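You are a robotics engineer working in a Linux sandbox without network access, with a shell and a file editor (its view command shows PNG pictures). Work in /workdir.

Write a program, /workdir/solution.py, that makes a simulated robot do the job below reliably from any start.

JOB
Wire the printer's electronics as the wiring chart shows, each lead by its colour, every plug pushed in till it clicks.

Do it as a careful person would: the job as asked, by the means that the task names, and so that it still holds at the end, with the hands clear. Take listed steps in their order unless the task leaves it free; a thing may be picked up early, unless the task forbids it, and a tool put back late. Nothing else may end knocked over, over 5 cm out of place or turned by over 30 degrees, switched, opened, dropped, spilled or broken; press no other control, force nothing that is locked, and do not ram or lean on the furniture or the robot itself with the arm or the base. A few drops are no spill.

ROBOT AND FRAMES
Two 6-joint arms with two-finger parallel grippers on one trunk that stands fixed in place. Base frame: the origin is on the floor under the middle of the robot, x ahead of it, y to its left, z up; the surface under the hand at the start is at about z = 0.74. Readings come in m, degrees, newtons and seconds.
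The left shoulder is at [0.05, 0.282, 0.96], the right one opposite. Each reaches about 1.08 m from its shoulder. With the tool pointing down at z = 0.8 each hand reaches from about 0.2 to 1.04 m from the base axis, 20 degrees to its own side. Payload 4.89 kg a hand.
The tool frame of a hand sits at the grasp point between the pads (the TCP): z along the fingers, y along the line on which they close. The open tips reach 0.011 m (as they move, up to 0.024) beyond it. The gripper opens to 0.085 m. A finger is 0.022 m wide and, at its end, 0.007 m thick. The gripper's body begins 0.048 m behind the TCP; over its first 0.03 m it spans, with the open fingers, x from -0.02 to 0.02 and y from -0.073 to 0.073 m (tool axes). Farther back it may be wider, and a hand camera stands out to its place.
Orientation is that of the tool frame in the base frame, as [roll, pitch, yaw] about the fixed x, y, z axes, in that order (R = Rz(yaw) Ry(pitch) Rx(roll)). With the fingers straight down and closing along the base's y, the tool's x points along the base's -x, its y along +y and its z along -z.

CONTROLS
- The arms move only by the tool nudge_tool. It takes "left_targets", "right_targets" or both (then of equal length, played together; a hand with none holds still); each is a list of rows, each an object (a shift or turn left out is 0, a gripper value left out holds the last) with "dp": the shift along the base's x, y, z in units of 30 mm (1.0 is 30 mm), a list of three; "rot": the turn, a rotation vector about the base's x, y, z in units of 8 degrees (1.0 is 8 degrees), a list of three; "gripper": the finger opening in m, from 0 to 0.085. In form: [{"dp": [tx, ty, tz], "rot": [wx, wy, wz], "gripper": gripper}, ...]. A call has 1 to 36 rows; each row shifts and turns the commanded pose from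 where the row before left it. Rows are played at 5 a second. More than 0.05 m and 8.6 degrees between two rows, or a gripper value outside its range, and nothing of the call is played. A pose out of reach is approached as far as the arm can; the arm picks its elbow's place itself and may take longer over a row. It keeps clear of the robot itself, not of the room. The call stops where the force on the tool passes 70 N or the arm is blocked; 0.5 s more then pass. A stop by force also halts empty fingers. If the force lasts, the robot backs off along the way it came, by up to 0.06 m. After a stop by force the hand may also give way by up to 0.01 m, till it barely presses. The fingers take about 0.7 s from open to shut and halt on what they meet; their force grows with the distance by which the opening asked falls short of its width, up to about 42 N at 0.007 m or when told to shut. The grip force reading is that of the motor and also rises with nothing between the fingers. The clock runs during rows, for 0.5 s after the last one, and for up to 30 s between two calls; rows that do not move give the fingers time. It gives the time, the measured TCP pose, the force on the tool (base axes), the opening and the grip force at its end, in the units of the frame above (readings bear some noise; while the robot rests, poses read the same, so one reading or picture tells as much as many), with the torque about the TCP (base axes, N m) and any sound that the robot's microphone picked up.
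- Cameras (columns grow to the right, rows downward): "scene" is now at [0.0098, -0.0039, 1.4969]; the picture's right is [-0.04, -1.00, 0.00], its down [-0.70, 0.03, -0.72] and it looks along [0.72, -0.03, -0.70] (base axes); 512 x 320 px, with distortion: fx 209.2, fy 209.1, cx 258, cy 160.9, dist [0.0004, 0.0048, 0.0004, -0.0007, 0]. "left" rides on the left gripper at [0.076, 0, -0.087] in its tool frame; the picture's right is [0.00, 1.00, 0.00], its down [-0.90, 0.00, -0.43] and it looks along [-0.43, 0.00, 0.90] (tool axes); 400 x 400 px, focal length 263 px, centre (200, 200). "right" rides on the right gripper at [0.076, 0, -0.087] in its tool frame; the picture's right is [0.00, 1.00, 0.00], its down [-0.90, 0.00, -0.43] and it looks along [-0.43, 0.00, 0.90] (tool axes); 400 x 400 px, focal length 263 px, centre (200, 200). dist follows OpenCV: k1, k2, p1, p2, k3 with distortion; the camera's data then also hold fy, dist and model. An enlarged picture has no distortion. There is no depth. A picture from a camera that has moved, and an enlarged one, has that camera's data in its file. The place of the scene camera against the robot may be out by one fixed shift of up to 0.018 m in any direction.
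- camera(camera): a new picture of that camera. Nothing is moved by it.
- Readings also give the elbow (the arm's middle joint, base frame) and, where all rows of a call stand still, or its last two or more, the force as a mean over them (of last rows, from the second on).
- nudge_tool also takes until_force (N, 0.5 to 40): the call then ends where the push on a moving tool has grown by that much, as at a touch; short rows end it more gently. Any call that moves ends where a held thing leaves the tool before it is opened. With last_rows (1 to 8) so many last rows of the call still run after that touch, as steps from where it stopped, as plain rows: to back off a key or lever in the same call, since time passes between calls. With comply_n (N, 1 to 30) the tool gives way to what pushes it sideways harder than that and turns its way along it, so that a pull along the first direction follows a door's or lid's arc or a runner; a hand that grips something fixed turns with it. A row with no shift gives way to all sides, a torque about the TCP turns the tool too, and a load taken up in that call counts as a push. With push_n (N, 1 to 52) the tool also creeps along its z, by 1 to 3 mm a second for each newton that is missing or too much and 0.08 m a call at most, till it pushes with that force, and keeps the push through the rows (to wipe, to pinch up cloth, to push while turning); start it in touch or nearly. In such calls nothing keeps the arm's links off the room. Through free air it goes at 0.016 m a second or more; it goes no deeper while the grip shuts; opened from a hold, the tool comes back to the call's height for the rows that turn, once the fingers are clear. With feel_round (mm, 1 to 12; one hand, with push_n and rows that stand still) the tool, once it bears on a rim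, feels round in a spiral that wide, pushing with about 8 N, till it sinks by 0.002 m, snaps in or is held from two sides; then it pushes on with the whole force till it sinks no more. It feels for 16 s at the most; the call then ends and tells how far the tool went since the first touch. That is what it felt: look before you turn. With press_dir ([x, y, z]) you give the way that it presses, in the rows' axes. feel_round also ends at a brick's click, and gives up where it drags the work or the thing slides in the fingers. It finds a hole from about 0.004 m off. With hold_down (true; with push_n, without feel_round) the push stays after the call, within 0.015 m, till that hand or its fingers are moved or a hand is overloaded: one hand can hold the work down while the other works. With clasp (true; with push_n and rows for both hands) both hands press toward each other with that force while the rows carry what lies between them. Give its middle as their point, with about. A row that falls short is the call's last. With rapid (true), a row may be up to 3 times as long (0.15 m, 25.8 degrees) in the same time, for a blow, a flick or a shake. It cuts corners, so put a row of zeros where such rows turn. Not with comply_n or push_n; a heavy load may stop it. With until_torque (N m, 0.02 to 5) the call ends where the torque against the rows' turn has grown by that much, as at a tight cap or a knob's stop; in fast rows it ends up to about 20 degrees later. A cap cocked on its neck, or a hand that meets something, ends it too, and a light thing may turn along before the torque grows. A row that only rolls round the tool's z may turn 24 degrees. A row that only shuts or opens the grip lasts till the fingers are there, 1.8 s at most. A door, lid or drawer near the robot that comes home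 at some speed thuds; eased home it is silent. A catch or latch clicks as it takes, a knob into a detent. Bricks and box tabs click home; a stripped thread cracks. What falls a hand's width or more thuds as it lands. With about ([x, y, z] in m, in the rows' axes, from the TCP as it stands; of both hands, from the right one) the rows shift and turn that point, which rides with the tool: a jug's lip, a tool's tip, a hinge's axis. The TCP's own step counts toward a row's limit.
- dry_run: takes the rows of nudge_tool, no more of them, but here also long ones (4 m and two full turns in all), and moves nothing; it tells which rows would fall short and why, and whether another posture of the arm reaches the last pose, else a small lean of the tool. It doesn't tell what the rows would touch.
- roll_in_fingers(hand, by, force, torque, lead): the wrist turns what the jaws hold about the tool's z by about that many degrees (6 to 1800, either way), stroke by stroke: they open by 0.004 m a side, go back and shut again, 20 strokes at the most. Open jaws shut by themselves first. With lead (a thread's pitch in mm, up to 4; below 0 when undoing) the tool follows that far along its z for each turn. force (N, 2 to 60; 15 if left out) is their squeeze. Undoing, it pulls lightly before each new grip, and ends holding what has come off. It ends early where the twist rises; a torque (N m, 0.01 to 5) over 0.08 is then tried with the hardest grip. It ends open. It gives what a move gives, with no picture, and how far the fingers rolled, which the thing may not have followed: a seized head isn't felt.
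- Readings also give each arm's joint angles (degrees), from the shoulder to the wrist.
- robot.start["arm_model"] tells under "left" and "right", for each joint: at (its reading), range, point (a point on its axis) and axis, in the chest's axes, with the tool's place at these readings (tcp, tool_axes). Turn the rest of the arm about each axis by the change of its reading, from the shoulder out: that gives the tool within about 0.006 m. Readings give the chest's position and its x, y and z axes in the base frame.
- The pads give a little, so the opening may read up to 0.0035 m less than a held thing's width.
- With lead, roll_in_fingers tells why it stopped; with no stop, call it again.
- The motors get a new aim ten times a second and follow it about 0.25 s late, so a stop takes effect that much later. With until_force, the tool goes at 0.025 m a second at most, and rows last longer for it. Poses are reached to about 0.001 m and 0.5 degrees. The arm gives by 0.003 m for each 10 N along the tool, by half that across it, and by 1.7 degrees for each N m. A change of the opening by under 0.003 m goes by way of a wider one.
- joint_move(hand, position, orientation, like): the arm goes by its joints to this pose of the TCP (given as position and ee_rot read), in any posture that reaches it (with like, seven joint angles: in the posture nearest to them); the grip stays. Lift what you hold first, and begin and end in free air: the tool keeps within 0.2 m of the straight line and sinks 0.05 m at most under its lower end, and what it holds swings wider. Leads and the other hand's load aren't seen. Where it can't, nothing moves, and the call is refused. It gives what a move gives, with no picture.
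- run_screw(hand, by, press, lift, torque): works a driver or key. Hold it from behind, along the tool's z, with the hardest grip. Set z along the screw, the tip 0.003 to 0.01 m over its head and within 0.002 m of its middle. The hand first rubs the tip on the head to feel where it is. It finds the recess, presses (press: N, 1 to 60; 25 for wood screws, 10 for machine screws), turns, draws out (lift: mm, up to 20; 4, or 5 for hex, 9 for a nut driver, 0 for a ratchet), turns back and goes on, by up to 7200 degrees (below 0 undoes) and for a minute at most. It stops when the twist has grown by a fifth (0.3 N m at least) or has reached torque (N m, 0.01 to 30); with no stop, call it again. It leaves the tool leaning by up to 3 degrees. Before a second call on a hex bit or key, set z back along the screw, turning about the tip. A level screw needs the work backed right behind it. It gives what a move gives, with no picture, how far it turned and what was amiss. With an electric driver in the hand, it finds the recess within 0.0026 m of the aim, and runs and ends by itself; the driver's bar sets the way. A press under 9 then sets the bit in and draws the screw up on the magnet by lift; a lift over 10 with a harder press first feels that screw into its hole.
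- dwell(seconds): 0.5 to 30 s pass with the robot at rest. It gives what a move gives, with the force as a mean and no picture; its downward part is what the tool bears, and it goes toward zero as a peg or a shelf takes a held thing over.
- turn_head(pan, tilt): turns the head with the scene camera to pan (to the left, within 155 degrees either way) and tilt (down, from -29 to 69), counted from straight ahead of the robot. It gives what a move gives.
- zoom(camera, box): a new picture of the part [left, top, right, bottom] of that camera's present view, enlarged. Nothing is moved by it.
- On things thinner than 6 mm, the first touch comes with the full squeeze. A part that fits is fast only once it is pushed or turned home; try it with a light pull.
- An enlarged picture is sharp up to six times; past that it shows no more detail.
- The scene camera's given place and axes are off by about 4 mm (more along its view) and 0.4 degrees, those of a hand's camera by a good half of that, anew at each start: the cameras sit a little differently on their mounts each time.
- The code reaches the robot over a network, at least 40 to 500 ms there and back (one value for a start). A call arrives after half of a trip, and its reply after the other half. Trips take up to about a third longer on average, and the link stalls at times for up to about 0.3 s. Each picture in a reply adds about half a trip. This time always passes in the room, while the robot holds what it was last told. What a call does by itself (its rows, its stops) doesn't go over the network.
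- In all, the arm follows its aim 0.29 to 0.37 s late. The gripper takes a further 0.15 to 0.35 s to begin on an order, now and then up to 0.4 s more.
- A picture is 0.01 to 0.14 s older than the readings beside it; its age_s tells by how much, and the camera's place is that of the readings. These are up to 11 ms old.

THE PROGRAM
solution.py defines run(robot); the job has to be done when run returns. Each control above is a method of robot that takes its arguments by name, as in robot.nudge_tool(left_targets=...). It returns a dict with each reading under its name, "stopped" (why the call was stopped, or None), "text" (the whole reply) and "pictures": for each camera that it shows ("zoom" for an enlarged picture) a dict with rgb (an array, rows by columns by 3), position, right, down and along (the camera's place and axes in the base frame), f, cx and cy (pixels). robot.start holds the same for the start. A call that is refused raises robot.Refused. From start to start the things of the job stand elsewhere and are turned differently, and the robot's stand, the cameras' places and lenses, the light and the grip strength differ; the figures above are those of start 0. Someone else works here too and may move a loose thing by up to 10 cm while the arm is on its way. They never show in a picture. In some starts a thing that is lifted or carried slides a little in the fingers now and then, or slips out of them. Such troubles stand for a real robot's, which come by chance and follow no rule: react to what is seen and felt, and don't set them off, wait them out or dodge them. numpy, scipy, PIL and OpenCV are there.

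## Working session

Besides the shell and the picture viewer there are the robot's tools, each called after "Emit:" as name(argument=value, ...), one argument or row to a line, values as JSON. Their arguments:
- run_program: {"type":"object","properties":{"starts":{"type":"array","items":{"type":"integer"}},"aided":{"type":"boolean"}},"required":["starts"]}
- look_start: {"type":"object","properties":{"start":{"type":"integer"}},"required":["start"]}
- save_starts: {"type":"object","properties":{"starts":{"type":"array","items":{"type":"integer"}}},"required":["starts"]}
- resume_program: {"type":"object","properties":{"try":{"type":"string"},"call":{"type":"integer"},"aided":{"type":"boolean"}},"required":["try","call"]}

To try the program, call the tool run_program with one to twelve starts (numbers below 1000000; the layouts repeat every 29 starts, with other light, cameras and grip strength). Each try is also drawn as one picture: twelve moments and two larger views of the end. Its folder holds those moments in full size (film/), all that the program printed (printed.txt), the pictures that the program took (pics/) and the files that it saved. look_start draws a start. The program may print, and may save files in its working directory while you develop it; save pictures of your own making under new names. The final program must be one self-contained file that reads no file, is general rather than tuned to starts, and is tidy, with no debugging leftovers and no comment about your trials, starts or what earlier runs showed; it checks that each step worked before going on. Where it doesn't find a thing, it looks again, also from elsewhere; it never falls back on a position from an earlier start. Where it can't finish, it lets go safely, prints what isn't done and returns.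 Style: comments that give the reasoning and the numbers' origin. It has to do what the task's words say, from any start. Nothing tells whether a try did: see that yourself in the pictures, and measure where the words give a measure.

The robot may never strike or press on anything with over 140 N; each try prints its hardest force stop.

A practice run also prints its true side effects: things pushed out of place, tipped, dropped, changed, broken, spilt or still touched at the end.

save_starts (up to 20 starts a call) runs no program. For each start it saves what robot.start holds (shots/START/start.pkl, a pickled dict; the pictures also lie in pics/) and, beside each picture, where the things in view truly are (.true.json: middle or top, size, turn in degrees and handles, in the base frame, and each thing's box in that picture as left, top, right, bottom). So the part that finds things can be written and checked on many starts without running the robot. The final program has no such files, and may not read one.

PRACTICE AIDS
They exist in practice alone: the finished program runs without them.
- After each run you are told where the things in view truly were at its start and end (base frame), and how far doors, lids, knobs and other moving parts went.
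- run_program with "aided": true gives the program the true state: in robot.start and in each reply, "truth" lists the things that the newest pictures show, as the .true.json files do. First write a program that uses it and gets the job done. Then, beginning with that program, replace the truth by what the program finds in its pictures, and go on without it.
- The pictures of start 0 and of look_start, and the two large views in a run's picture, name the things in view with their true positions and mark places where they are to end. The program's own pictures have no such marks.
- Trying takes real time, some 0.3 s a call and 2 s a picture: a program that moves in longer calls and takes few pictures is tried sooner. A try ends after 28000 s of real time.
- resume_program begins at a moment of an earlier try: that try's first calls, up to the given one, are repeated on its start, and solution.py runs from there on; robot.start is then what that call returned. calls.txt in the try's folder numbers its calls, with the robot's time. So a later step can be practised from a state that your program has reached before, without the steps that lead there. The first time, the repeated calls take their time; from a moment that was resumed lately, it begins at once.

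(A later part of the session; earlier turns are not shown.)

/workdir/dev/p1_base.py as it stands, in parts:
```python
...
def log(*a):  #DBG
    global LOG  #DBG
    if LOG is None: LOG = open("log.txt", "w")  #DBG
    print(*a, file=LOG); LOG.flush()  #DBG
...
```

```bash
cd /workdir/runs; cat > /workdir/dev/show.sh <<'E'
#!/bin/bash
# summary of a run's log
grep -vE '^   #[0-9]+ picture|^fit_board|^spot_board' $1/log.txt | awk '/^   #/{ if ($0 ~ /pop|thud|leant|reach|blocked|slip|left the|snap|scrap/ && $0 !~ /until_force.: 18/) {sub(/ \{.*\}/,""); print}; next} {print}' | sed -E 's/ 0\.00[26]0 \|/ |/g; s/ -?0\.0 -?0\.0\]/]/g; s/spot None end None //; s/array//g; s/np.float64//g; s/, \[0.01[26], 0.012, 0.04[0-9]\]//g; s/\[\(.[a-z]+., ([0-9.]+), [0-9.]+\)(, \([^)]*\))*\]/\1/' | cut -c1-${2:-200}
E
/workdir/dev/show.sh 012_start5 | grep -vE "^DONE|before"
```

```text
STEP #25 tow blue left 20 cost 1.92 plug [-0.0137 0.1159 | -65.5] goal [-0.2663 0.1022 | -63.0] spot [-0.0346 0.1645 | -63.0] end [-0.2152  0.1158  0.002 ] cpu 5.4
  cable [-0.0002 -0.0009 -0.0000 | -3.0]
STEP #36 tow red right 0 cost 0.98 plug [-0.0251 -0.1325 | 56.3] goal [-0.1960 -0.1388 | 56.3] spot [-0.0511 -0.1775 | 56.3] end [-0.1453 -0.1506  0.002 ] cpu 5.8
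  cable [-0.0001 0.0013 -0.0000 | 3.3]
  plugs red [[-0.1051 -0.1460 | 24.7], [-0.1719 -0.0926 | 67.6]] trouble [0. 0.] direct 0.21596006930739953
STEP #47 insert red left 20 cost 0.22 plug [-0.1051 -0.1460 | 24.7] goal X cpu 4.5
  seen [0.0004 0.0003 0.0000 | 2.8] 0.97 0.0 TRUE [(([-0.1, -0. , -0.4]), 1, 90, [0.74, 0.752])]
  inspect red [-0.16  0.38] area 35.4 TRUE [(([ 0.8,  0.2, -0.4]), 0, 90, [0.74, 0.752])]
  inspect red [-0.18 -0.52] area 46.2 TRUE [(([ 0.7, -0.4, -0.7]), 0, 90, [0.797, 0.809])]
  pushed 0.3 [-12.3  -0.3   0.2] ['snap']
  plugs red [[-0.1738 0.0924 | 114.6]] trouble [0.] direct 0.31978778400946395
STEP #62 insert red left 20 cost 0.32 plug [-0.1738 0.0924 | 114.6] goal X MOTOR cpu 4.4
  seen [0.0013 0.0020 0.0000 | -6.3] 0.97 62.59469 TRUE [(([-0.8,  0.5,  1.6]), 0, 82, [0.739, 0.757])]
FAILED insert red
  plugs red [[-0.1738 0.0924 | 114.6]] trouble [1.2] direct 1.5197147403709113
STEP #67 insert red left 20 cost 1.52 plug [-0.1738 0.0924 | 114.6] goal X MOTOR cpu 5.9
  seen [0.0013 0.0019 0.0000 | -6.2] 0.97 62.01332 TRUE [(([-0.8,  0.6,  1.6]), 0, 82, [0.739, 0.757])]
  inspect red [ 1.96 -9.86] area 91.5 TRUE [(([-0.1,  0.3,  2.6]), 0, 79, [0.739, 0.759])]
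  inspect red [ 0.35 -9.42] area 104.4 TRUE [(([-2.2,  0.7,  2.3]), 1, 79, [0.797, 0.817])]
  pushed -1.3 [-10.7   0.    0.7] ['snap']
  plugs green [[-0.1480 -0.0363 | -80.0], [-0.1086 -0.0329 | -84.7]] trouble [0. 0.] direct 0.21926968418572365
STEP #87 insert green left 20 cost 0.22 plug [-0.1086 -0.0329 | -84.7] goal Y cpu 3.2
  seen [0.0006 0.0005 0.0000 | -0.7] 0.97 0.0 TRUE [(([ 0.6,  0.1, -0.4]), 0, 90, [0.74, 0.752])]
  inspect green [-0.26  1.11] area 71.1 TRUE [(([ 0.5, -0.3, -0.4]), -1, 90, [0.74, 0.752])]
  inspect green [ 0.78 -0.84] area 157.3 TRUE [(([ 1.5,  0.2, -0.6]), -1, 90, [0.798, 0.811])]
  pushed 0.9 [-12.9   0.3   0.2] ['snap']
  plugs green [[-0.1474 -0.0430 | -72.4]] trouble [0.] direct 0.42990899961017726
STEP #102 insert green left 20 cost 0.43 plug [-0.1474 -0.0430 | -72.4] goal Y MOTOR cpu 2.7
  seen [0.0011 0.0006 0.0000 | -1.4] 0.97 0.0 TRUE [(([ 0.1, -0.3, -0.4]), 0, 90, [0.74, 0.752])]
  inspect green [-1.83  8.22] area 39.0 TRUE [(([ 0.1, -0.2, -0.4]), 1, 90, [0.74, 0.752])]
  inspect green [ 1.59 -3.26] area 105.8 TRUE [(([ 2.2, -0.7, -0.4]), 0, 90, [0.798, 0.81])]
  pushed 2.4 [-14.4   0.2   0.1] ['snap']
  plugs yellow [[-0.2086 0.2182 | -40.9]] trouble [3.] direct 3.397897092871097
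STEP #117 tow yellow left 0 cost 1.80 plug [-0.2086 0.2182 | -40.9] goal [-0.3296 0.2368 | -78.4] spot [-0.2233 0.2654 | -78.4] end [-0.2751  0.2418  0.002 ] cpu 5.1
  cable [-0.0000 -0.0015 -0.0000 | -3.1]
  plugs yellow [[-0.2008 0.2130 | -63.1], [-0.3219 0.1884 | -73.5]] trouble [0. 0.] direct 0.4151076325059594
STEP #128 insert yellow left 20 cost 0.42 plug [-0.2008 0.2130 | -63.1] goal EXT cpu 2.0
  seen [0.0006 -0.0002 0.0000 | -2.7] 0.98 2.0174968 TRUE [(([ 0.6, -1. , -0.4]), 0, 90, [0.74, 0.752])]
  inspect yellow [-0.54  1.23] area 15.4 TRUE [(([ 1.1,  0.3, -0.4]), 0, 90, [0.74, 0.752])]
  inspect yellow [ 0.65 -0.62] area 56.0 TRUE [(([1.2, 0.3, 0.1]), 0, 90, [0.798, 0.81])]
  SLID ((0.0006540271140183516), (-0.617761402819481))
  pushed 0.9 [-12.9  -0.4   0.4] ['snap']
  plugs yellow [[-0.3516 0.1349 | 160.8]] trouble [0.] direct 0.6701581473376952
STEP #146 insert yellow right 20 cost 0.67 plug [-0.3516 0.1349 | 160.8] goal EXTRUDER cpu 1.3
  seen [0.0019 0.0016 0.0000 | 1.1] 0.98 0.0 TRUE [(([ 0.8, -0.3, -0.4]), 0, 90, [0.74, 0.752])]
  inspect yellow [-0.08  1.88] area 55.9 TRUE [(([ 0.5, -0.5, -0.4]), 0, 91, [0.74, 0.753])]
  inspect yellow [0.14 0.78] area 49.5 TRUE [(([ 0.6,  0.4, -0.6]), 1, 91, [0.797, 0.81])]
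  pushed 0.7 [-12.7  -0.1   0.2] ['snap']
  plugs blue [[-0.1306 -0.0992 | -71.3], [-0.0898 0.0895 | -66.8]] trouble [3. 3.] direct 3.282315378747346
STEP #162 tow blue left 0 cost 1.78 plug [-0.1306 -0.0992 | -71.3] goal [-0.2189 0.0150 | -68.8] spot [-0.1496 -0.0249 | -68.8] end [-0.1604 -0.0348  0.002 ] cpu 8.1
  cable [-0.0001 -0.0040 -0.0000 | -0.3]
  plugs blue [[-0.1951 -0.0429 | -81.2], [-0.0875 0.0919 | -61.4]] trouble [0. 3.] direct 0.6085360208044143
STEP #173 insert blue left 20 cost 0.61 plug [-0.1951 -0.0429 | -81.2] goal Z cpu 1.9
  seen [0.0019 0.0001 0.0000 | -2.0] 0.95 0.0 TRUE [(([ 0.4, -0.1,  0.6]), -180, 94, [0.739, 0.754])]
  inspect blue [-2.05 15.26] area 97.9 TRUE [(([-0.5,  0.2,  0.6]), 179, 94, [0.739, 0.754])]
   #180 t=424.3 left 14 [0.6951 0.0313 0.8265 | -57.4 20.1 -0.1] F [0.  0.5 0.3] open 0.0  ['stopped in row 8 (left hand): the held thing left the tool; the commanded pose is now the measured one']
FAILED insert blue
  plugs blue [[-0.1887 -0.0354 | -79.5], [-0.0876 0.0921 | -61.3]] trouble [1.2 3. ] direct 1.7830815927778307
STEP #184 insert blue left 20 cost 1.78 plug [-0.1887 -0.0354 | -79.5] goal Z cpu 6.4
  seen [0.0018 0.0001 0.0000 | -2.4] 0.96 0.0 TRUE [(([-0.1, -0.5,  0.6]), 180, 93, [0.739, 0.754])]
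  inspect blue [-1.81 15.03] area 77.0 TRUE [(([-0.1, -0.3,  0.6]), 180, 93, [0.739, 0.754])]
  inspect blue [ -7.99 -20.  ] area 175.4 TRUE [(([1.8, 0.3, 0.2]), 179, 93, [0.796, 0.81])]
  pushed 1.5 [-13.5  -0.4  -1.1] ['snap']
  plugs blue [[-0.0785 0.0931 | -59.6]] trouble [3.] direct 3.3991213934812494
STEP #199 tow blue left 0 cost 2.17 plug [-0.0785 0.0931 | -59.6] goal [-0.2687 -0.0627 | 72.9] spot [-0.1489 0.1452 | 72.9] end [-0.2106  0.0332  0.002 ] cpu 2.5
  cable [-0.0000 0.0009 -0.0000 | -1.5]
   #205 t=488.2 left 21 [0.6036 0.0152 0.7673 | 71.4 -0.2 0.2] F [0.6 0.4 1.2] open 0.0033  ['heard: pop']
  plugs blue [[-0.3180 0.0106 | 90.0]] trouble [0.] direct 0.44140465382428334
STEP #210 insert blue right 20 cost 0.44 plug [-0.3180 0.0106 | 90.0] goal Z MOTOR cpu 1.0
  seen [-0.0007 -0.0001 0.0000 | -0.3] 0.97 0.0 TRUE [(([ 0.8,  0. , -0.4]), -180, 90, [0.74, 0.752])]
  inspect blue [0.09 0.88] area 67.7 TRUE [(([ 0.8,  0.3, -0.4]), -180, 90, [0.74, 0.752])]
  inspect blue [ -9.66 -22.45] area 173.5 TRUE [(([ 0.6,  0.6, -0.8]), -179, 91, [0.798, 0.811])]
  pushed 0.7 [-12.7   0.    0.2] ['snap']
  plugs black [[-0.2929 -0.1273 | 60.3], [-0.2570 -0.1490 | 58.7]] trouble [0. 0.] direct 0.43059174675003986
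STEP #225 insert black left 20 cost 0.43 plug [-0.2570 -0.1490 | 58.7] goal HEAT cpu 1.0
  seen [0.0005 -0.0019 0.0000 | 1.3] 0.97 0.0 TRUE [(([-0.7,  0.3, -0.4]), 0, 90, [0.74, 0.752])]
  inspect black [-2.01 10.09] area 42.4 TRUE [(([-0.7,  0.1, -0.4]), 0, 90, [0.74, 0.752])]
  inspect black [0.25 6.79] area 88.5 TRUE [(([ 1.1, -0.4,  0.1]), 0, 90, [0.798, 0.811])]
  SLID ((0.0002503555375463065), (6.7933533468852225))
  pushed 1.4 [-13.4  -0.2   0.3] ['snap']
  plugs black [[-0.3012 0.1634 | 124.9]] trouble [0.] direct 0.449686766746811
STEP #241 insert black left 20 cost 0.45 plug [-0.3012 0.1634 | 124.9] goal RELAY cpu 0.8
  seen [0.0002 -0.0002 0.0000 | 1.1] 0.97 0.0 TRUE [(([ 0.3, -0.1, -0.4]), 0, 90, [0.739, 0.753])]
  inspect black [-1.84  9.23] area 53.5 TRUE [(([ 0.5, -0.2, -0.4]), 1, 90, [0.739, 0.753])]
  inspect black [ 1.45 -1.82] area 94.8 TRUE [(([ 2.1, -0.1,  0.1]), 1, 90, [0.797, 0.812])]
  SLID ((0.0014501159213871223), (-1.823786019379734))
  pushed 3.9 [-15.9  -0.2  -2.3] []
   #258 t=612.1 left 2 [0.8518 0.3141 0.8001 | -2.3 29.0 3.7] F [-2.1  0.3  0.5] open 0.0123 ['the left tool went since the first touch: [0.0054, -0.0008, 0.0]', 'heard: snap', 'stopped in row 2 (left
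  felt -0.5 [-11.5   0.   -2.8] ['snap']
```

```bash
cd /workdir/runs; /workdir/dev/show.sh 012_start7 | grep -vE "^DONE|before"
```

```text
STEP #25 tow blue left 10 cost 2.83 plug [-0.0225 0.0622 | -92.7] goal [-0.3049 0.1020 | 54.8] spot [-0.0450 0.2518 | 54.8] end [-0.0978  0.1817  0.002 ] cpu 3.6
  cable [-0.0000 -0.0014 -0.0000 | 1.6]
STEP #36 tow red right 0 cost 2.65 plug [-0.0434 -0.0417 | 90.9] goal [-0.3266 -0.0867 | -41.6] spot [-0.0669 -0.2370 | -41.6] end [-0.1191 -0.1647  0.002 ] cpu 4.2
  cable [-0.0001 0.0010 -0.0000 | 2.4]
  plugs blue [[-0.1453 0.0404 | -9.4], [-0.1094 0.0459 | -12.7]] trouble [3. 0.] direct 0.18835720572355716
STEP #47 insert blue left 20 cost 0.19 plug [-0.1094 0.0459 | -12.7] goal Z cpu 3.9
  seen [0.0010 0.0001 0.0000 | -1.3] 0.95 0.055057693 TRUE [(([ 0.6,  0.6, -0.1]), 0, 90, [0.74, 0.752])]
  inspect blue [-2.86 17.89] area 251.0 TRUE [(([ 0.8, -0.2, -0.1]), 0, 90, [0.74, 0.752])]
  inspect blue [-1.89 15.12] area 109.0 TRUE [(([ 1.4,  0.5, -2.8]), 1, 105, [0.789, 0.812])]
  pushed 4.7 [-16.7  -0.2  -1.6] []
   #62 t=139.9 left 2 [0.7561 -0.1511 0.8088 | 0.2 10.8 2.4] F [-1.6 -0.4 -0.2] open 0.0162 ['the left tool went since the first touch: [0.0086, -0.0007, 0.0044]', 'heard: snap', 'stopped in row 2 (le
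  felt 0.1 [-11.9   0.3   1.5] ['snap']
  plugs blue [[-0.1597 0.0825 | 66.5]] trouble [0.] direct 0.3488621159902875
STEP #66 insert blue right 20 cost 0.35 plug [-0.1597 0.0825 | 66.5] goal Z MOTOR cpu 3.6
  seen [0.0011 0.0008 0.0000 | -1.5] 0.96 0.0 TRUE [(([0.4, 0.4, 0.9]), 0, 86, [0.739, 0.754])]
  inspect blue [0.29 0.23] area 123.8 TRUE [(([0.8, 0.2, 0.9]), 1, 86, [0.739, 0.754])]
  inspect blue [ -9.91 -21.7 ] area 119.1 TRUE [(([ 1.3, -0.1,  0.6]), 0, 89, [0.798, 0.811])]
  pushed 0.4 [-12.4   0.3   0.1] ['snap']
  plugs red [[-0.1405 -0.0331 | 9.7], [-0.1266 -0.0546 | 17.6]] trouble [3. 3.] direct 3.15661751542599
STEP #81 tow red right 0 cost 1.72 plug [-0.1266 -0.0546 | 17.6] goal [-0.1346 -0.1416 | 17.6] spot [-0.1745 -0.0723 | 17.6] end [-0.1458 -0.0924  0.002 ] cpu 8.7
  cable [0.0004 0.0014 -0.0000 | 3.7]
  plugs red [[-0.1385 -0.0325 | 30.2], [-0.0869 -0.1224 | 19.0]] trouble [3. 0.] direct 0.17651941009682717
STEP #92 insert red left 20 cost 0.18 plug [-0.0869 -0.1224 | 19.0] goal X cpu 2.8
  seen [-0.0003 0.0009 0.0000 | 2.1] 0.97 0.0 TRUE [(([ 0.7,  0.2, -0.1]), 0, 90, [0.74, 0.752])]
  inspect red [0.05 0.04] area 40.3 TRUE [(([ 0.7,  0.5, -0.1]), 0, 90, [0.74, 0.752])]
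  inspect red [ 0.25 -0.6 ] area 50.1 TRUE [(([ 1. ,  0.4, -0. ]), 0, 90, [0.798, 0.81])]
  pushed 0.5 [-12.5  -0.1  -0.2] ['snap']
  plugs red [[-0.1173 -0.0692 | -44.4]] trouble [0.] direct 0.29909865834912314
STEP #109 insert red right 20 cost 0.30 plug [-0.1173 -0.0692 | -44.4] goal X MOTOR cpu 2.2
  seen [0.0013 -0.0017 0.0000 | -3.4] 0.81 0.0 TRUE [(([-3.3, -0.5,  1.9]), -87, 90, [0.74, 0.756])]
FAILED insert red
  plugs red [[-0.1176 -0.0708 | -44.1]] trouble [1.2] direct 1.500186767150871
STEP #118 insert red right 20 cost 1.50 plug [-0.1176 -0.0708 | -44.1] goal X MOTOR cpu 4.2
  seen [0.0015 -0.0015 0.0000 | -3.3] 0.82 0.0 TRUE [(([-4.3, -0.7,  1.9]), -92, 91, [0.74, 0.757])]
FAILED insert red
  plugs red [[-0.1173 -0.0715 | -43.8]] trouble [2.4] direct 2.700251345744734
STEP #127 tow red right 0 cost 1.72 plug [-0.1173 -0.0715 | -43.8] goal [-0.2089 -0.0909 | -48.8] spot [-0.1523 -0.0343 | -48.8] end [-0.1649 -0.0659  0.002 ] cpu 3.7
  cable [-0.0002 -0.0018 -0.0000 | -0.2]
FAILED tow red
  plugs red [[-0.1173 -0.0731 | -45.5]] trouble [2.4] direct 2.7035455664551553
STEP #134 tow red right 0 cost 2.24 plug [-0.1173 -0.0731 | -45.5] goal [-0.1323 0.1124 | -33.0] spot [-0.1574 0.0691 | -33.0] end [-0.1391 -0.0476  0.002 ] cpu 4.3
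  cable None
FAILED tow red
  plugs yellow [[-0.1539 0.2211 | -90.8], [-0.1937 0.2237 | -90.2]] trouble [0. 0.] direct 0.4286880556784373
STEP #139 insert yellow left 20 cost 0.43 plug [-0.1539 0.2211 | -90.8] goal EXT cpu 2.5
  seen [0.0012 0.0000 0.0000 | -2.8] 0.95 0.342162 TRUE [(([-0.1, -0.6, -0.1]), 1, 90, [0.74, 0.752])]
  inspect yellow [-2.73 14.32] area 67.3 TRUE [(([-0.1,  0.2, -0.1]), 1, 90, [0.74, 0.752])]
  inspect yellow [-2.02 10.54] area 15.9 TRUE [(([ 1.8, -0.1, -3.6]), 0, 103, [0.789, 0.811])]
  SLID ((-0.002022406372681675), (10.537942405515214))
  pushed 7.8 [-19.8   0.1  -2.3] []
  felt 3.8 [-15.8   1.7   3.7] []
  inspect yellow [-7.35 -5.69] area 38.6 TRUE [(([-0.7, -0.3, -6. ]), -1, 83, [0.788, 0.807])]
  SLID ((-0.007345514977775847), (-5.685019116935965))
  pushed 9.3 [-21.3  -0.6  -0.3] []
   #160 t=382.5 left 2 [0.7510 -0.1118 0.8094 | -0.7 31.8 2.7] F [-2.2 -0.6 -0.4] open 0.016 ['the left tool went since the first touch: [0.0145, -0.0009, 0.0016]', 'heard: snap', 'stopped in row 2 (l
  felt -1.5 [-10.4  -0.2  -0.8] ['snap']
  plugs yellow [[-0.2678 0.1471 | 157.1]] trouble [3.] direct 3.621617218494962
STEP #164 tow yellow left 0 cost 1.72 plug [-0.2678 0.1471 | 157.1] goal [-0.1584 0.1836 | -17.9] spot [-0.2150 0.1271 | -17.9] end [-0.2055  0.1528  0.002 ] cpu 3.8
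  cable [-0.0001 0.0002 -0.0000 | 0.3]
  plugs yellow [[-0.2146 0.1986 | 146.5]] trouble [0.] direct 0.6286961007518257
STEP #175 insert yellow right 20 cost 0.63 plug [-0.2146 0.1986 | 146.5] goal EXTRUDER cpu 2.3
  seen [0.0029 0.0003 0.0000 | 1.8] 0.97 0.0 TRUE [(([ 0.1, -0.4, -0.1]), 0, 90, [0.74, 0.752])]
  inspect yellow [-0.05  1.41] area 40.4 TRUE [(([ 0.1, -0.5, -0.1]), 1, 90, [0.74, 0.752])]
  inspect yellow [-0.13  1.89] area 38.1 TRUE [(([0.6, 0.9, 0.1]), 1, 92, [0.797, 0.81])]
  pushed 0.4 [-12.4   0.1  -0. ] ['snap']
  plugs green [[-0.1467 0.0065 | 78.0]] trouble [3.] direct 3.237281452284308
STEP #190 insert green right 20 cost 3.24 plug [-0.1467 0.0065 | 78.0] goal Y cpu 5.0
  seen [0.0041 -0.0005 0.0000 | -119.8] 0.61 194.527 TRUE [(([  3.4, -15.3,  -0.1]), 6, 90, [0.74, 0.752]), (([ 1.5,  1.8, -0.1]), 2, 90, [0.74, 0.752])]
  seen [0.0047 -0.0102 0.0000 | -84.7] 0.53 157.52518 TRUE [(([ 5.8, -2.7, -0.1]), 90, 90, [0.74, 0.752]), (([-11.4,  -3. ,  -0.1]), 86, 90, [0.74, 0.752])]
  seen [-0.0106 -0.0024 0.0000 | 83.8] 0.65 37.437706 TRUE [(([  2.3, -15.3,  -0.1]), 7, 90, [0.74, 0.752]), (([ 0.2,  1.7, -0.1]), 3, 90, [0.74, 0.752])]
FAILED insert green
  plugs green [[-0.1466 0.0065 | 78.0]] trouble [4.2] direct 4.437237429278436
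STEP #199 insert green right 20 cost 4.44 plug [-0.1466 0.0065 | 78.0] goal Y cpu 4.4
  seen [0.0036 -0.0004 0.0000 | -121.2] 0.75 192.90958 TRUE [(([  3.6, -14.7,  -0.1]), 7, 90, [0.74, 0.752]), (([ 1.3,  2.4, -0.1]), 3, 90, [0.74, 0.752])]
  seen None 0.53 None 
FAILED insert green
  plugs green [[-0.1467 0.0066 | 78.1]] trouble [5.4] direct 5.637462176608862
STEP #206 insert green right 20 cost 5.64 plug [-0.1467 0.0066 | 78.1] goal Y cpu 4.6
  seen [0.0011 0.0003 0.0000 | -41.1] 0.57 138.45891 TRUE [(([-10.7,  -4. ,  -0.1]), -73, 90, [0.74, 0.752]), (([ 5.7,  1.2, -0.1]), -77, 90, [0.74, 0.752])]
  seen [0.0033 0.0001 0.0000 | -79.4] 0.61 182.89227 TRUE [(([  2.2, -15.5,  -0.1]), 6, 90, [0.74, 0.752]), (([ 0.2,  1.6, -0.1]), 2, 90, [0.74, 0.752])]
  seen [0.0036 -0.0104 0.0000 | -83.9] 0.5 158.21709 TRUE [(([ 5.8, -2.9, -0.1]), 90, 90, [0.74, 0.752]), (([-11.4,  -3.1,  -0.1]), 86, 90, [0.74, 0.752])]
FAILED insert green
  plugs green [[-0.1347 -0.0056 | -42.7], [-0.1451 0.0015 | 155.7]] trouble [3.  6.6] direct 3.1814088169849533
STEP #217 tow green right 0 cost 1.81 plug [-0.1347 -0.0056 | -42.7] goal [-0.1035 0.1207 | -42.7] spot [-0.1813 0.0430 | -42.7] end [-0.1384  0.0633  0.002 ] cpu 6.6
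  cable [-0.0000 -0.0029 -0.0000 | -5.8]
  plugs green [[-0.0657 0.0728 | -45.9], [-0.1351 0.0017 | -56.1]] trouble [0. 3.] direct 0.12759815140349695
STEP #228 insert green right 20 cost 0.13 plug [-0.0657 0.0728 | -45.9] goal Y cpu 1.7
  seen [0.0007 0.0003 0.0000 | -1.7] 0.97 0.0 TRUE [(([-0.1,  0.2, -0.1]), 1, 90, [0.74, 0.752])]
  inspect green [-0.17  0.28] area 74.8 TRUE [(([-0.1, -0.3, -0.1]), 0, 90, [0.74, 0.752])]
  inspect green [ 0.03 -0.26] area 153.5 TRUE [(([ 0.4, -0. , -0.3]), 0, 90, [0.798, 0.81])]
  pushed -0.1 [-11.9   0.2   0.1] ['snap']
  plugs green [[-0.1353 0.0016 | -56.7]] trouble [3.] direct 3.370311574551438
STEP #245 tow green left 0 cost 1.76 plug [-0.1353 0.0016 | -56.7] goal [-0.2295 0.1332 | -69.2] spot [-0.1729 0.0766 | -69.2] end [-0.176   0.0684  0.002 ] cpu 3.9
  cable [-0.0002 0.0006 -0.0000 | -4.5]
  plugs green [[-0.2130 0.0413 | -94.5]] trouble [0.] direct 0.41972047780946276
STEP #256 insert green left 20 cost 0.42 plug [-0.2130 0.0413 | -94.5] goal Y MOTOR cpu 1.3
  seen [-0.0001 -0.0008 0.0000 | -2.7] 0.94 0.0 TRUE [(([ 0.9,  0. , -0.1]), 0, 90, [0.74, 0.752])]
  inspect green [ -8.08 -20.44] area 151.5 TRUE [(([ 0.9,  0.2, -0.1]), 1, 90, [0.74, 0.752])]
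  inspect green [-0.21 -0.61] area 70.6 TRUE [(([ 0. ,  0. , -0.5]), 0, 90, [0.798, 0.811])]
  pushed -0.0 [-12.   -0.2   0.1] ['snap']
  plugs black [[-0.1582 -0.1983 | 129.0], [-0.1890 -0.2240 | 128.7]] trouble [0. 0.] direct 0.49462790089448644
STEP #275 insert black right 20 cost 0.49 plug [-0.1582 -0.1983 | 129.0] goal HEAT cpu 1.0
  seen [0.0014 -0.0001 0.0000 | 0.4] 0.96 0.0 TRUE [(([-0. ,  0.1, -0.1]), 0, 90, [0.74, 0.752])]
  inspect black [-2.63 11.98] area 26.6 TRUE [(([-0. ,  0.3, -0.1]), 0, 90, [0.74, 0.752])]
  inspect black [ 1.31 -1.31] area 96.0 TRUE [(([2.4, 0.1, 0.1]), 1, 90, [0.797, 0.81])]
  SLID ((0.001305502630017299), (-1.3103747691853498))
  pushed 3.4 [-15.4   0.3  -1.6] ['snap']
  plugs black [[-0.2951 -0.1710 | -129.2]] trouble [0.] direct 0.6096125817175273
STEP #290 insert black left 20 cost 0.61 plug [-0.2951 -0.1710 | -129.2] goal RELAY cpu 1.2
  seen [0.0006 -0.0001 0.0000 | 0.1] 0.97 0.0 TRUE [(([-0.2,  0.5, -0.1]), 0, 90, [0.738, 0.754])]
  inspect black [-2.21 15.59] area 26.8 TRUE [(([-0.2,  0.1, -0.1]), 0, 90, [0.739, 0.754])]
  inspect black [0.32 7.56] area 81.9 TRUE [(([ 2.5, -0.6, -0.1]), -1, 90, [0.798, 0.813])]
  SLID ((0.0003181443520255434), (7.563056504989396))
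  pushed 1.9 [-13.9  -0.1  -1. ] ['snap']
  plugs red [[-0.0814 -0.1228 | -63.5]] trouble [0.] direct 0.3548843661717218
STEP #305 insert red right 20 cost 0.35 plug [-0.0814 -0.1228 | -63.5] goal X MOTOR cpu 0.8
  seen [-0.0005 -0.0002 0.0000 | -2.5] 0.97 0.0 TRUE [(([ 0.2,  0.4, -0.1]), 0, 90, [0.74, 0.752])]
  inspect red [0.27 0.71] area 13.2 TRUE [(([ 0.2, -0.1, -0.1]), 0, 90, [0.74, 0.752])]
   #312 t=734.8 right 12 [0.6278 0.0490 0.8250 | 0.1 19.8 -0.2] F [-0.1 -0.3 -0.1] open 0.0159  ['heard: pop']
  inspect red [-2.46 22.42] area 79.6 TRUE [(([0.7, 0.1, 0.3]), 0, 90, [0.797, 0.81])]
  SLID ((-0.0024629896835148225), (22.42350334153997))
  pushed 7.3 [-19.3   1.1   0.8] []
  felt 3.6 [-15.5   0.5   7.1] []
  inspect red [-2.28 26.39] area 39.2 TRUE [(([ 0.1, -0.3, -0.4]), 0, 92, [0.797, 0.811])]
  SLID ((-0.002279500607253809), (26.389603870684418))
  pushed 7.8 [-19.8   0.4  -1.3] []
  felt 3.9 [-15.9   0.7   6.2] []
FAILED insert red
  plugs red [[-0.1326 0.1082 | 45.3]] trouble [3.] direct 3.193412919588891
STEP #332 insert red right 20 cost 3.19 plug [-0.1326 0.1082 | 45.3] goal X MOTOR cpu 2.5
  seen [0.0018 0.0043 0.0000 | -3.0] 0.94 50.49636 TRUE [(([-4. , -0.9,  4.9]), 1, 84, [0.743, 0.76])]
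FAILED insert red
```

```bash
cd /workdir/dev; ls -la; wc -l p*.py; cat p1_base.py
```

```text
total 136
drwxr-xr-x 2 agent agent  4096 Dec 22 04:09 .
drwxr-xr-x 7 agent agent  4096 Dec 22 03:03 ..
-rwxr-xr-x 1 agent agent   131 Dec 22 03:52 build.sh
-rw-r--r-- 1 agent agent    37 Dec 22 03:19 col.py
-rw-r--r-- 1 agent agent  1204 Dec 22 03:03 exp1.py
-rw-r--r-- 1 agent agent  1200 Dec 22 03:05 exp2.py
-rw-r--r-- 1 agent agent  1259 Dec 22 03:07 exp3.py
-rw-r--r-- 1 agent agent  1942 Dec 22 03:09 exp4.py
-rw-r--r-- 1 agent agent  1254 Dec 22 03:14 exp5.py
-rw-r--r-- 1 agent agent   404 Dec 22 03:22 exp6.py
-rw-r--r-- 1 agent agent  3737 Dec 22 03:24 exp7.py
-rw-r--r-- 1 agent agent  2243 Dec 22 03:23 fitmodel.py
-rwxr-xr-x 1 agent agent    50 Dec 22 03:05 last.sh
-rw-r--r-- 1 agent agent  1281 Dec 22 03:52 ld.py
-rw-r--r-- 1 agent agent  3820 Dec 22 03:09 lib0.py
-rw-r--r-- 1 agent agent 13738 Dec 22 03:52 p1_base.py
-rw-r--r-- 1 agent agent  7211 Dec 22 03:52 p2_board.py
-rw-r--r-- 1 agent agent 12556 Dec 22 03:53 p3_leads.py
-rw-r--r-- 1 agent agent 15454 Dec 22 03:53 p4_plan.py
-rw-r--r-- 1 agent agent 12098 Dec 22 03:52 p5_act.py
-rwxr-xr-x 1 agent agent   483 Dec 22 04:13 show.sh
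-rw-r--r-- 1 agent agent  1658 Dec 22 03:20 util.py
  295 p1_base.py
  123 p2_board.py
  218 p3_leads.py
  265 p4_plan.py
  219 p5_act.py
 1120 total
from dataclasses import dataclass

import cv2
import numpy as np
from scipy import ndimage
from scipy.optimize import least_squares
from scipy.spatial.transform import Rotation
import pickle, time  #DBG
np.set_printoptions(precision=4, suppress=True, linewidth=200)  #DBG
LOG = None  #DBG
def log(*a):  #DBG
    global LOG  #DBG
    if LOG is None: LOG = open("log.txt", "w")  #DBG
    print(*a, file=LOG); LOG.flush()  #DBG
def keep(name, obj):  #DBG
    pickle.dump(obj, open(name + ".pkl", "wb"))  #DBG

TABLE = 0.74
HANDS = ("left", "right")
SIDE = {"left": 1, "right": -1}
UP = np.array([0.0, 0.0, 1.0])

# The board's frame: origin in the mouth of the controller's middle socket, x into the
# sockets, y to the left.  Its dimensions were triangulated with the hand cameras.
MOUTH_HEIGHT = 0.044
SOCKET_Y = {"Y MOTOR": 0.300, "RELAY": 0.235, "X MOTOR": 0.170, "HEAT": 0.080, "Y": 0.040,
            "X": 0.0, "EXT": -0.040, "Z": -0.080, "Z MOTOR": -0.170, "EXTRUDER": -0.255}
WHITE_SOCKETS = ("Y MOTOR", "X MOTOR", "Y", "X", "Z", "Z MOTOR")
CHART = {"red": ("X", "X MOTOR"), "green": ("Y", "Y MOTOR"), "blue": ("Z", "Z MOTOR"),
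         "yellow": ("EXT", "EXTRUDER"), "black": ("HEAT", "RELAY")}


# ---------------------------------------------------------------- geometry

def about(axis, degrees):
    return Rotation.from_euler(axis, degrees, degrees=True).as_matrix()


def frame(yaw, pitch=0.0, roll=0.0):
    """Axes that point along yaw, nose up by pitch, rolled about their own x."""
    return about("z", yaw) @ about("y", -pitch) @ about("x", roll)


def angles(axes):
    """The yaw, pitch and roll from which frame() builds these axes."""
    roll, down, yaw = Rotation.from_matrix(axes).as_euler("xyz", degrees=True)
    return np.array([yaw, -down, roll])


def wrap(degrees):
    return (degrees + 180.0) % 360.0 - 180.0


class Pose:
    """A place and axes in the base frame; a * b is the pose b given in a's axes."""

    def __init__(self, place, axes=None):
        self.place = np.array(place, float)
        self.axes = np.eye(3) if axes is None else axes

    def __mul__(self, other):
        return Pose(self.at(other.place), self.axes @ other.axes)

    def inverse(self):
        return Pose(-self.place @ self.axes, self.axes.T)

    def at(self, points):
        return self.place + np.asarray(points, float) @ self.axes.T

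    def local(self, points):
        return (np.asarray(points, float) - self.place) @ self.axes

    def shifted(self, by):
        return Pose(self.place + by, self.axes)

    @property
    def yaw(self):
        return angles(self.axes)[0]
    def __repr__(self):  #DBG
        return "[%.4f %.4f %.4f | %.1f %.1f %.1f]" % (*self.place, *angles(self.axes))  #DBG


# A hand's Pose has x forward (away from its camera), z up the fingers and y on the closing
# line, so that frame(0) is "fingers down, camera towards the robot".
TOOL_AXES = np.diag([-1.0, 1.0, -1.0])


# ---------------------------------------------------------------- pictures

class View:
    """A picture with its camera's pose (x right, y down, z along the view)."""

    def __init__(self, picture):
        self.rgb = picture["rgb"]
        self.given = Pose(picture["position"],
                          np.array([picture["right"], picture["down"], picture["along"]]).T)
        self.pose = self.given
        self.f = picture["f"]
        self.free_rows = len(self.rgb)  # Rows above the camera's own fingers.
        # The given centre counts from the pixels' corner, OpenCV from their middle.
        self.centre = np.array([picture["cx"], picture["cy"]]) - 0.5

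    def correct(self, error):
        """Applies a camera's mounting error: a shift (m) and a turn (rad) in its own axes."""
        self.pose = self.given * Pose(error[:3], Rotation.from_rotvec(error[3:]).as_matrix())
        return self

    def project(self, points):
        q = self.pose.local(points)
        return self.centre + self.f * q[..., :2] / np.maximum(q[..., 2:], 1e-3)

    def shows(self, points, margin=0):
        uv = self.project(points)
        return np.all((uv >= margin) & (uv < np.array(self.rgb.shape[1::-1]) - 1 - margin), -1)

    def box_round(self, points):
        """The zoom box that holds these points, at most six times enlarged."""
        size = np.array(self.rgb.shape[1::-1], float)
        uv = np.clip(self.project(points), 0, size)
        half = size / 2 * np.clip((np.ptp(uv, axis=0) / size).max(), 1 / 6, 1)
        middle = np.clip((uv.min(0) + uv.max(0)) / 2, half, size - half)
        return [int(round(v)) for v in (*(middle - half), *(middle + half))]

    def flatten(self, origin, column_step, row_step, size, image=None):
        """The picture laid on a plane: pixel (c, r) shows origin + c * column_step + r * row_step."""
        lens = np.array([[self.f, 0, self.centre[0]], [0, self.f, self.centre[1]], [0, 0, 1]])
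        plane = np.array([column_step, row_step, origin - self.pose.place]).T
        return cv2.warpPerspective(self.rgb if image is None else image,
                                   lens @ self.pose.axes.T @ plane, size,
                                   flags=cv2.INTER_LINEAR | cv2.WARP_INVERSE_MAP)


def tint(rgb):
    """Log red/green, log blue/green and log brightness: light and colour cast only add to these."""
    logs = np.log(np.asarray(rgb, np.float32) + 4)
    return np.stack([logs[..., 0] - logs[..., 1], logs[..., 2] - logs[..., 1], logs.mean(-1)], -1)


def box_corners(low, high):
    return np.array([[x, y, z] for x in (low[0], high[0]) for y in (low[1], high[1])
                     for z in (low[2], high[2])])


# ---------------------------------------------------------------- the robot

# From the hand's TCP: its camera, and its fingertips at openings up to 0.03 m.
CAMERA_PLACE = np.array([-0.0757, 0.0, 0.0870])
FINGERTIP = 0.0242
REST = {"dp": [0, 0, 0]}


def arm_posture(hand, pose):
    """How far the arm is stretched (1 = straight), the last joint's angle and the forearm's end.

    The lengths are those of robot.start["arm_model"]."""
    first_joint = np.array([0.06, 0.42 * SIDE[hand], 0.96])
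    wrist = pose.at([0, 0, 0.142]) - first_joint
    bearing = np.arctan2(wrist[1], wrist[0]) + SIDE[hand] * np.arcsin(
        min(1.0, 0.134 / np.hypot(wrist[0], wrist[1])))
    across = np.array([-np.sin(bearing), np.cos(bearing), 0])
    link = np.cross(across, pose.axes[:, 2])
    link /= np.linalg.norm(link)
    span = wrist + 0.1 * (pose.axes[:, 2] - link)
    span -= (span @ across) * across
    last_joint = np.degrees(np.arctan2(-link @ pose.axes[:, 1], link @ pose.axes[:, 0]))
    return np.linalg.norm(span) / 0.817, last_joint, first_joint + span


def way_between(hand, begin, goal, step):
    """Poses on the straight line to the goal, at most step (m) and 8 degrees apart."""
    first = angles(begin.axes)
    change = wrap(angles(goal.axes) - first)
    # The last joint ends at 175 degrees either way, so it may have to go the long way round.
    joint_change = arm_posture(hand, goal)[1] - arm_posture(hand, begin)[1]
    change[0] += 360 * round((joint_change - change[0]) / 360)
    shift = goal.place - begin.place
    turn = np.hypot(abs(change[0]) + abs(change[2]) / 2, np.hypot(change[1], change[2]))
    count = max(1, int(np.ceil(max(np.linalg.norm(shift) / step, turn / 8))))
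    return [Pose(begin.place + shift * part, frame(*(first + change * part)))
            for part in np.arange(1, count + 1) / count]


def row_between(begin, goal, gain=1.0):
    """The row for nudge_tool, whose units are 30 mm and 8 degrees."""
    turn = Rotation.from_matrix(goal.axes @ begin.axes.T).as_rotvec(degrees=True)
    return {"dp": list(gain * (goal.place - begin.place) / 0.03), "rot": list(gain * turn / 8)}


class Robot:
    """The robot's controls in terms of poses, with the latest readings."""

    # Out of the scene camera's view and the other arm's way; a wall stands on the left.
    HOME = {"left": Pose([0.46, 0.36, 1.2]), "right": Pose([0.46, -0.46, 1.2])}

    def __init__(self, robot):
        self.robot = robot
        self.readings = dict(robot.start)
        self.sounds = []
        self.wall = np.inf
        self.errors = {camera: np.zeros(6) for camera in ("scene", *HANDS)}
        self.whole = {camera: View(p) for camera, p in robot.start["pictures"].items()}
        self.mounts = {hand: Pose(CAMERA_PLACE, self.pose(hand).axes.T @ self.whole[hand].given.axes)
                       for hand in HANDS}
        self.offsets = {hand: [self.whole[hand].given.place - self.pose(hand).at(CAMERA_PLACE)] for hand in HANDS}
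        self.count = 0  #DBG

    def pose(self, hand):
        tool = Rotation.from_euler("xyz", self.readings[hand + "_ee_rot"], degrees=True)
        return Pose(self.readings[hand + "_position"], tool.as_matrix() @ TOOL_AXES)

    def opening(self, hand):
        return self.readings[hand + "_opening"]

    def force(self, hand):
        return np.array(self.readings[hand + "_wrist_force"])

    def reaches(self, hand, pose):
        stretch, last_joint, forearm = arm_posture(hand, pose)
        return 0.35 < stretch < 0.98 and abs(last_joint) < 170 and forearm[1] < self.wall - 0.07

    def note(self, reply):
        self.count += 1  #DBG
        self.readings.update(reply)
        self.sounds += [line[6:].strip() for line in reply["text"].splitlines() if line.startswith("heard:")]
        return reply

    def play(self, hand, rows, **options):
        """Plays rows, 36 to a call.  Returns why it stopped early, or None."""
        for first in range(0, len(rows), 36):
            reply = self.note(self.robot.nudge_tool(**{hand + "_targets": rows[first:first + 36]}, **options))
            log("   #%d t=%.1f" % (self.count, reply["t"]), hand, len(rows), self.pose(hand), "F", self.force(hand), "open", self.opening(hand), options or "", [l[:150] for l in reply["text"].split("\n") if not l.startswith(("left_", "right_", "t:", "chest", "head", "left j", "right j"))] or "")  #DBG
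            if reply["stopped"]:
                return reply["stopped"]
        return None

    def move(self, hand, *goals, step=0.045, opening=None, **options):
        """Moves through the goal poses on straight lines.  Returns whether it got there."""
        poses = [self.pose(hand)]
        for goal in goals:
            poses += way_between(hand, poses[-1], goal, step)
        rows = [row_between(a, b) for a, b in zip(poses, poses[1:])]
        if opening is not None:
            rows[0]["gripper"] = opening
        # The row of rest lets the arm, which follows 0.35 s late, stand still before a picture.
        stopped = self.play(hand, rows + [REST], **options)
        return not stopped and np.linalg.norm(goals[-1].place - self.pose(hand).place) < 0.008

    def settle(self, hand, goal, axes=np.eye(3), tolerance=0.0005):
        """Works off what is left of the way to the goal along the given axes (rows).

        The arm follows in steps of about 1 mm, so the later corrections are damped."""
        for gain in (1.0, 0.7, 0.6, 0.6, 0.5):
            now = self.pose(hand)
            turn = Rotation.from_matrix(goal.axes @ now.axes.T).magnitude()
            if np.abs(axes @ (goal.place - now.place)).max() < tolerance and turn < np.radians(0.7):
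                break
            self.play(hand, [row_between(now, goal, gain)])

    def grip(self, hand, opening):
        """Sets the fingers and waits for them; they may take 0.75 s to begin."""
        self.play(hand, [{"gripper": opening}, REST, REST])
        return self.opening(hand)

    def picture(self, camera, points, tag=""):
        """An enlarged picture of the part of the camera's view that holds these points."""
        whole = self.whole[camera]
        if camera != "scene":
            whole.given = self.pose(camera) * self.mounts[camera]
        box = whole.correct(self.errors[camera]).box_round(points)
        reply = self.note(self.robot.zoom(camera=camera, box=box))
        view = View(reply["pictures"]["zoom"])
        if camera != "scene":
            # A hand camera's given place lies a steady millimetre or so off the tool's reading.
            self.offsets[camera].append(view.given.place - whole.given.place)
            view.given = view.given.shifted(-np.median(self.offsets[camera], 0))
            finger = self.pose(camera).at([-0.012, 0, -FINGERTIP - 0.001])
            view.free_rows = max(0, int(view.correct(self.errors[camera]).project(finger)[1]))
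        log("   #%d picture" % self.count, camera, tag, box, list(reply) if self.count < 5 else "")  #DBG
        keep("v%04d_%s" % (self.count, tag), dict(picture={**reply["pictures"]["zoom"], "position": view.given.place}, free_rows=view.free_rows, camera=camera, error=self.errors[camera], tool=None if camera == "scene" else (self.pose(camera).place, self.pose(camera).axes), truth=reply.get("truth")))  #DBG
        return view.correct(self.errors[camera])

    def aim(self, hand, target, yaw, slope, distance, lead=0.0):
        """The hand pose whose camera sees target from that distance, looking down by slope.

        lead turns the fingers away from the target, so that they cover less of its surroundings."""
        camera = self.mounts[hand]
        camera_slope = np.degrees(np.arcsin(-camera.axes[2, 2]))
        axes = frame(yaw, camera_slope - slope + lead)
        return Pose(target - distance * frame(yaw, -slope)[:, 0] - axes @ camera.place, axes)

    def park(self, hand):
        """Lifts the hand clear of the leads and takes it home."""
        now = self.pose(hand)
        if np.linalg.norm(now.place - self.HOME[hand].place) > 0.05:
            self.move(hand, now.shifted(UP * max(0, TABLE + 0.13 - now.place[2])), self.HOME[hand])
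```

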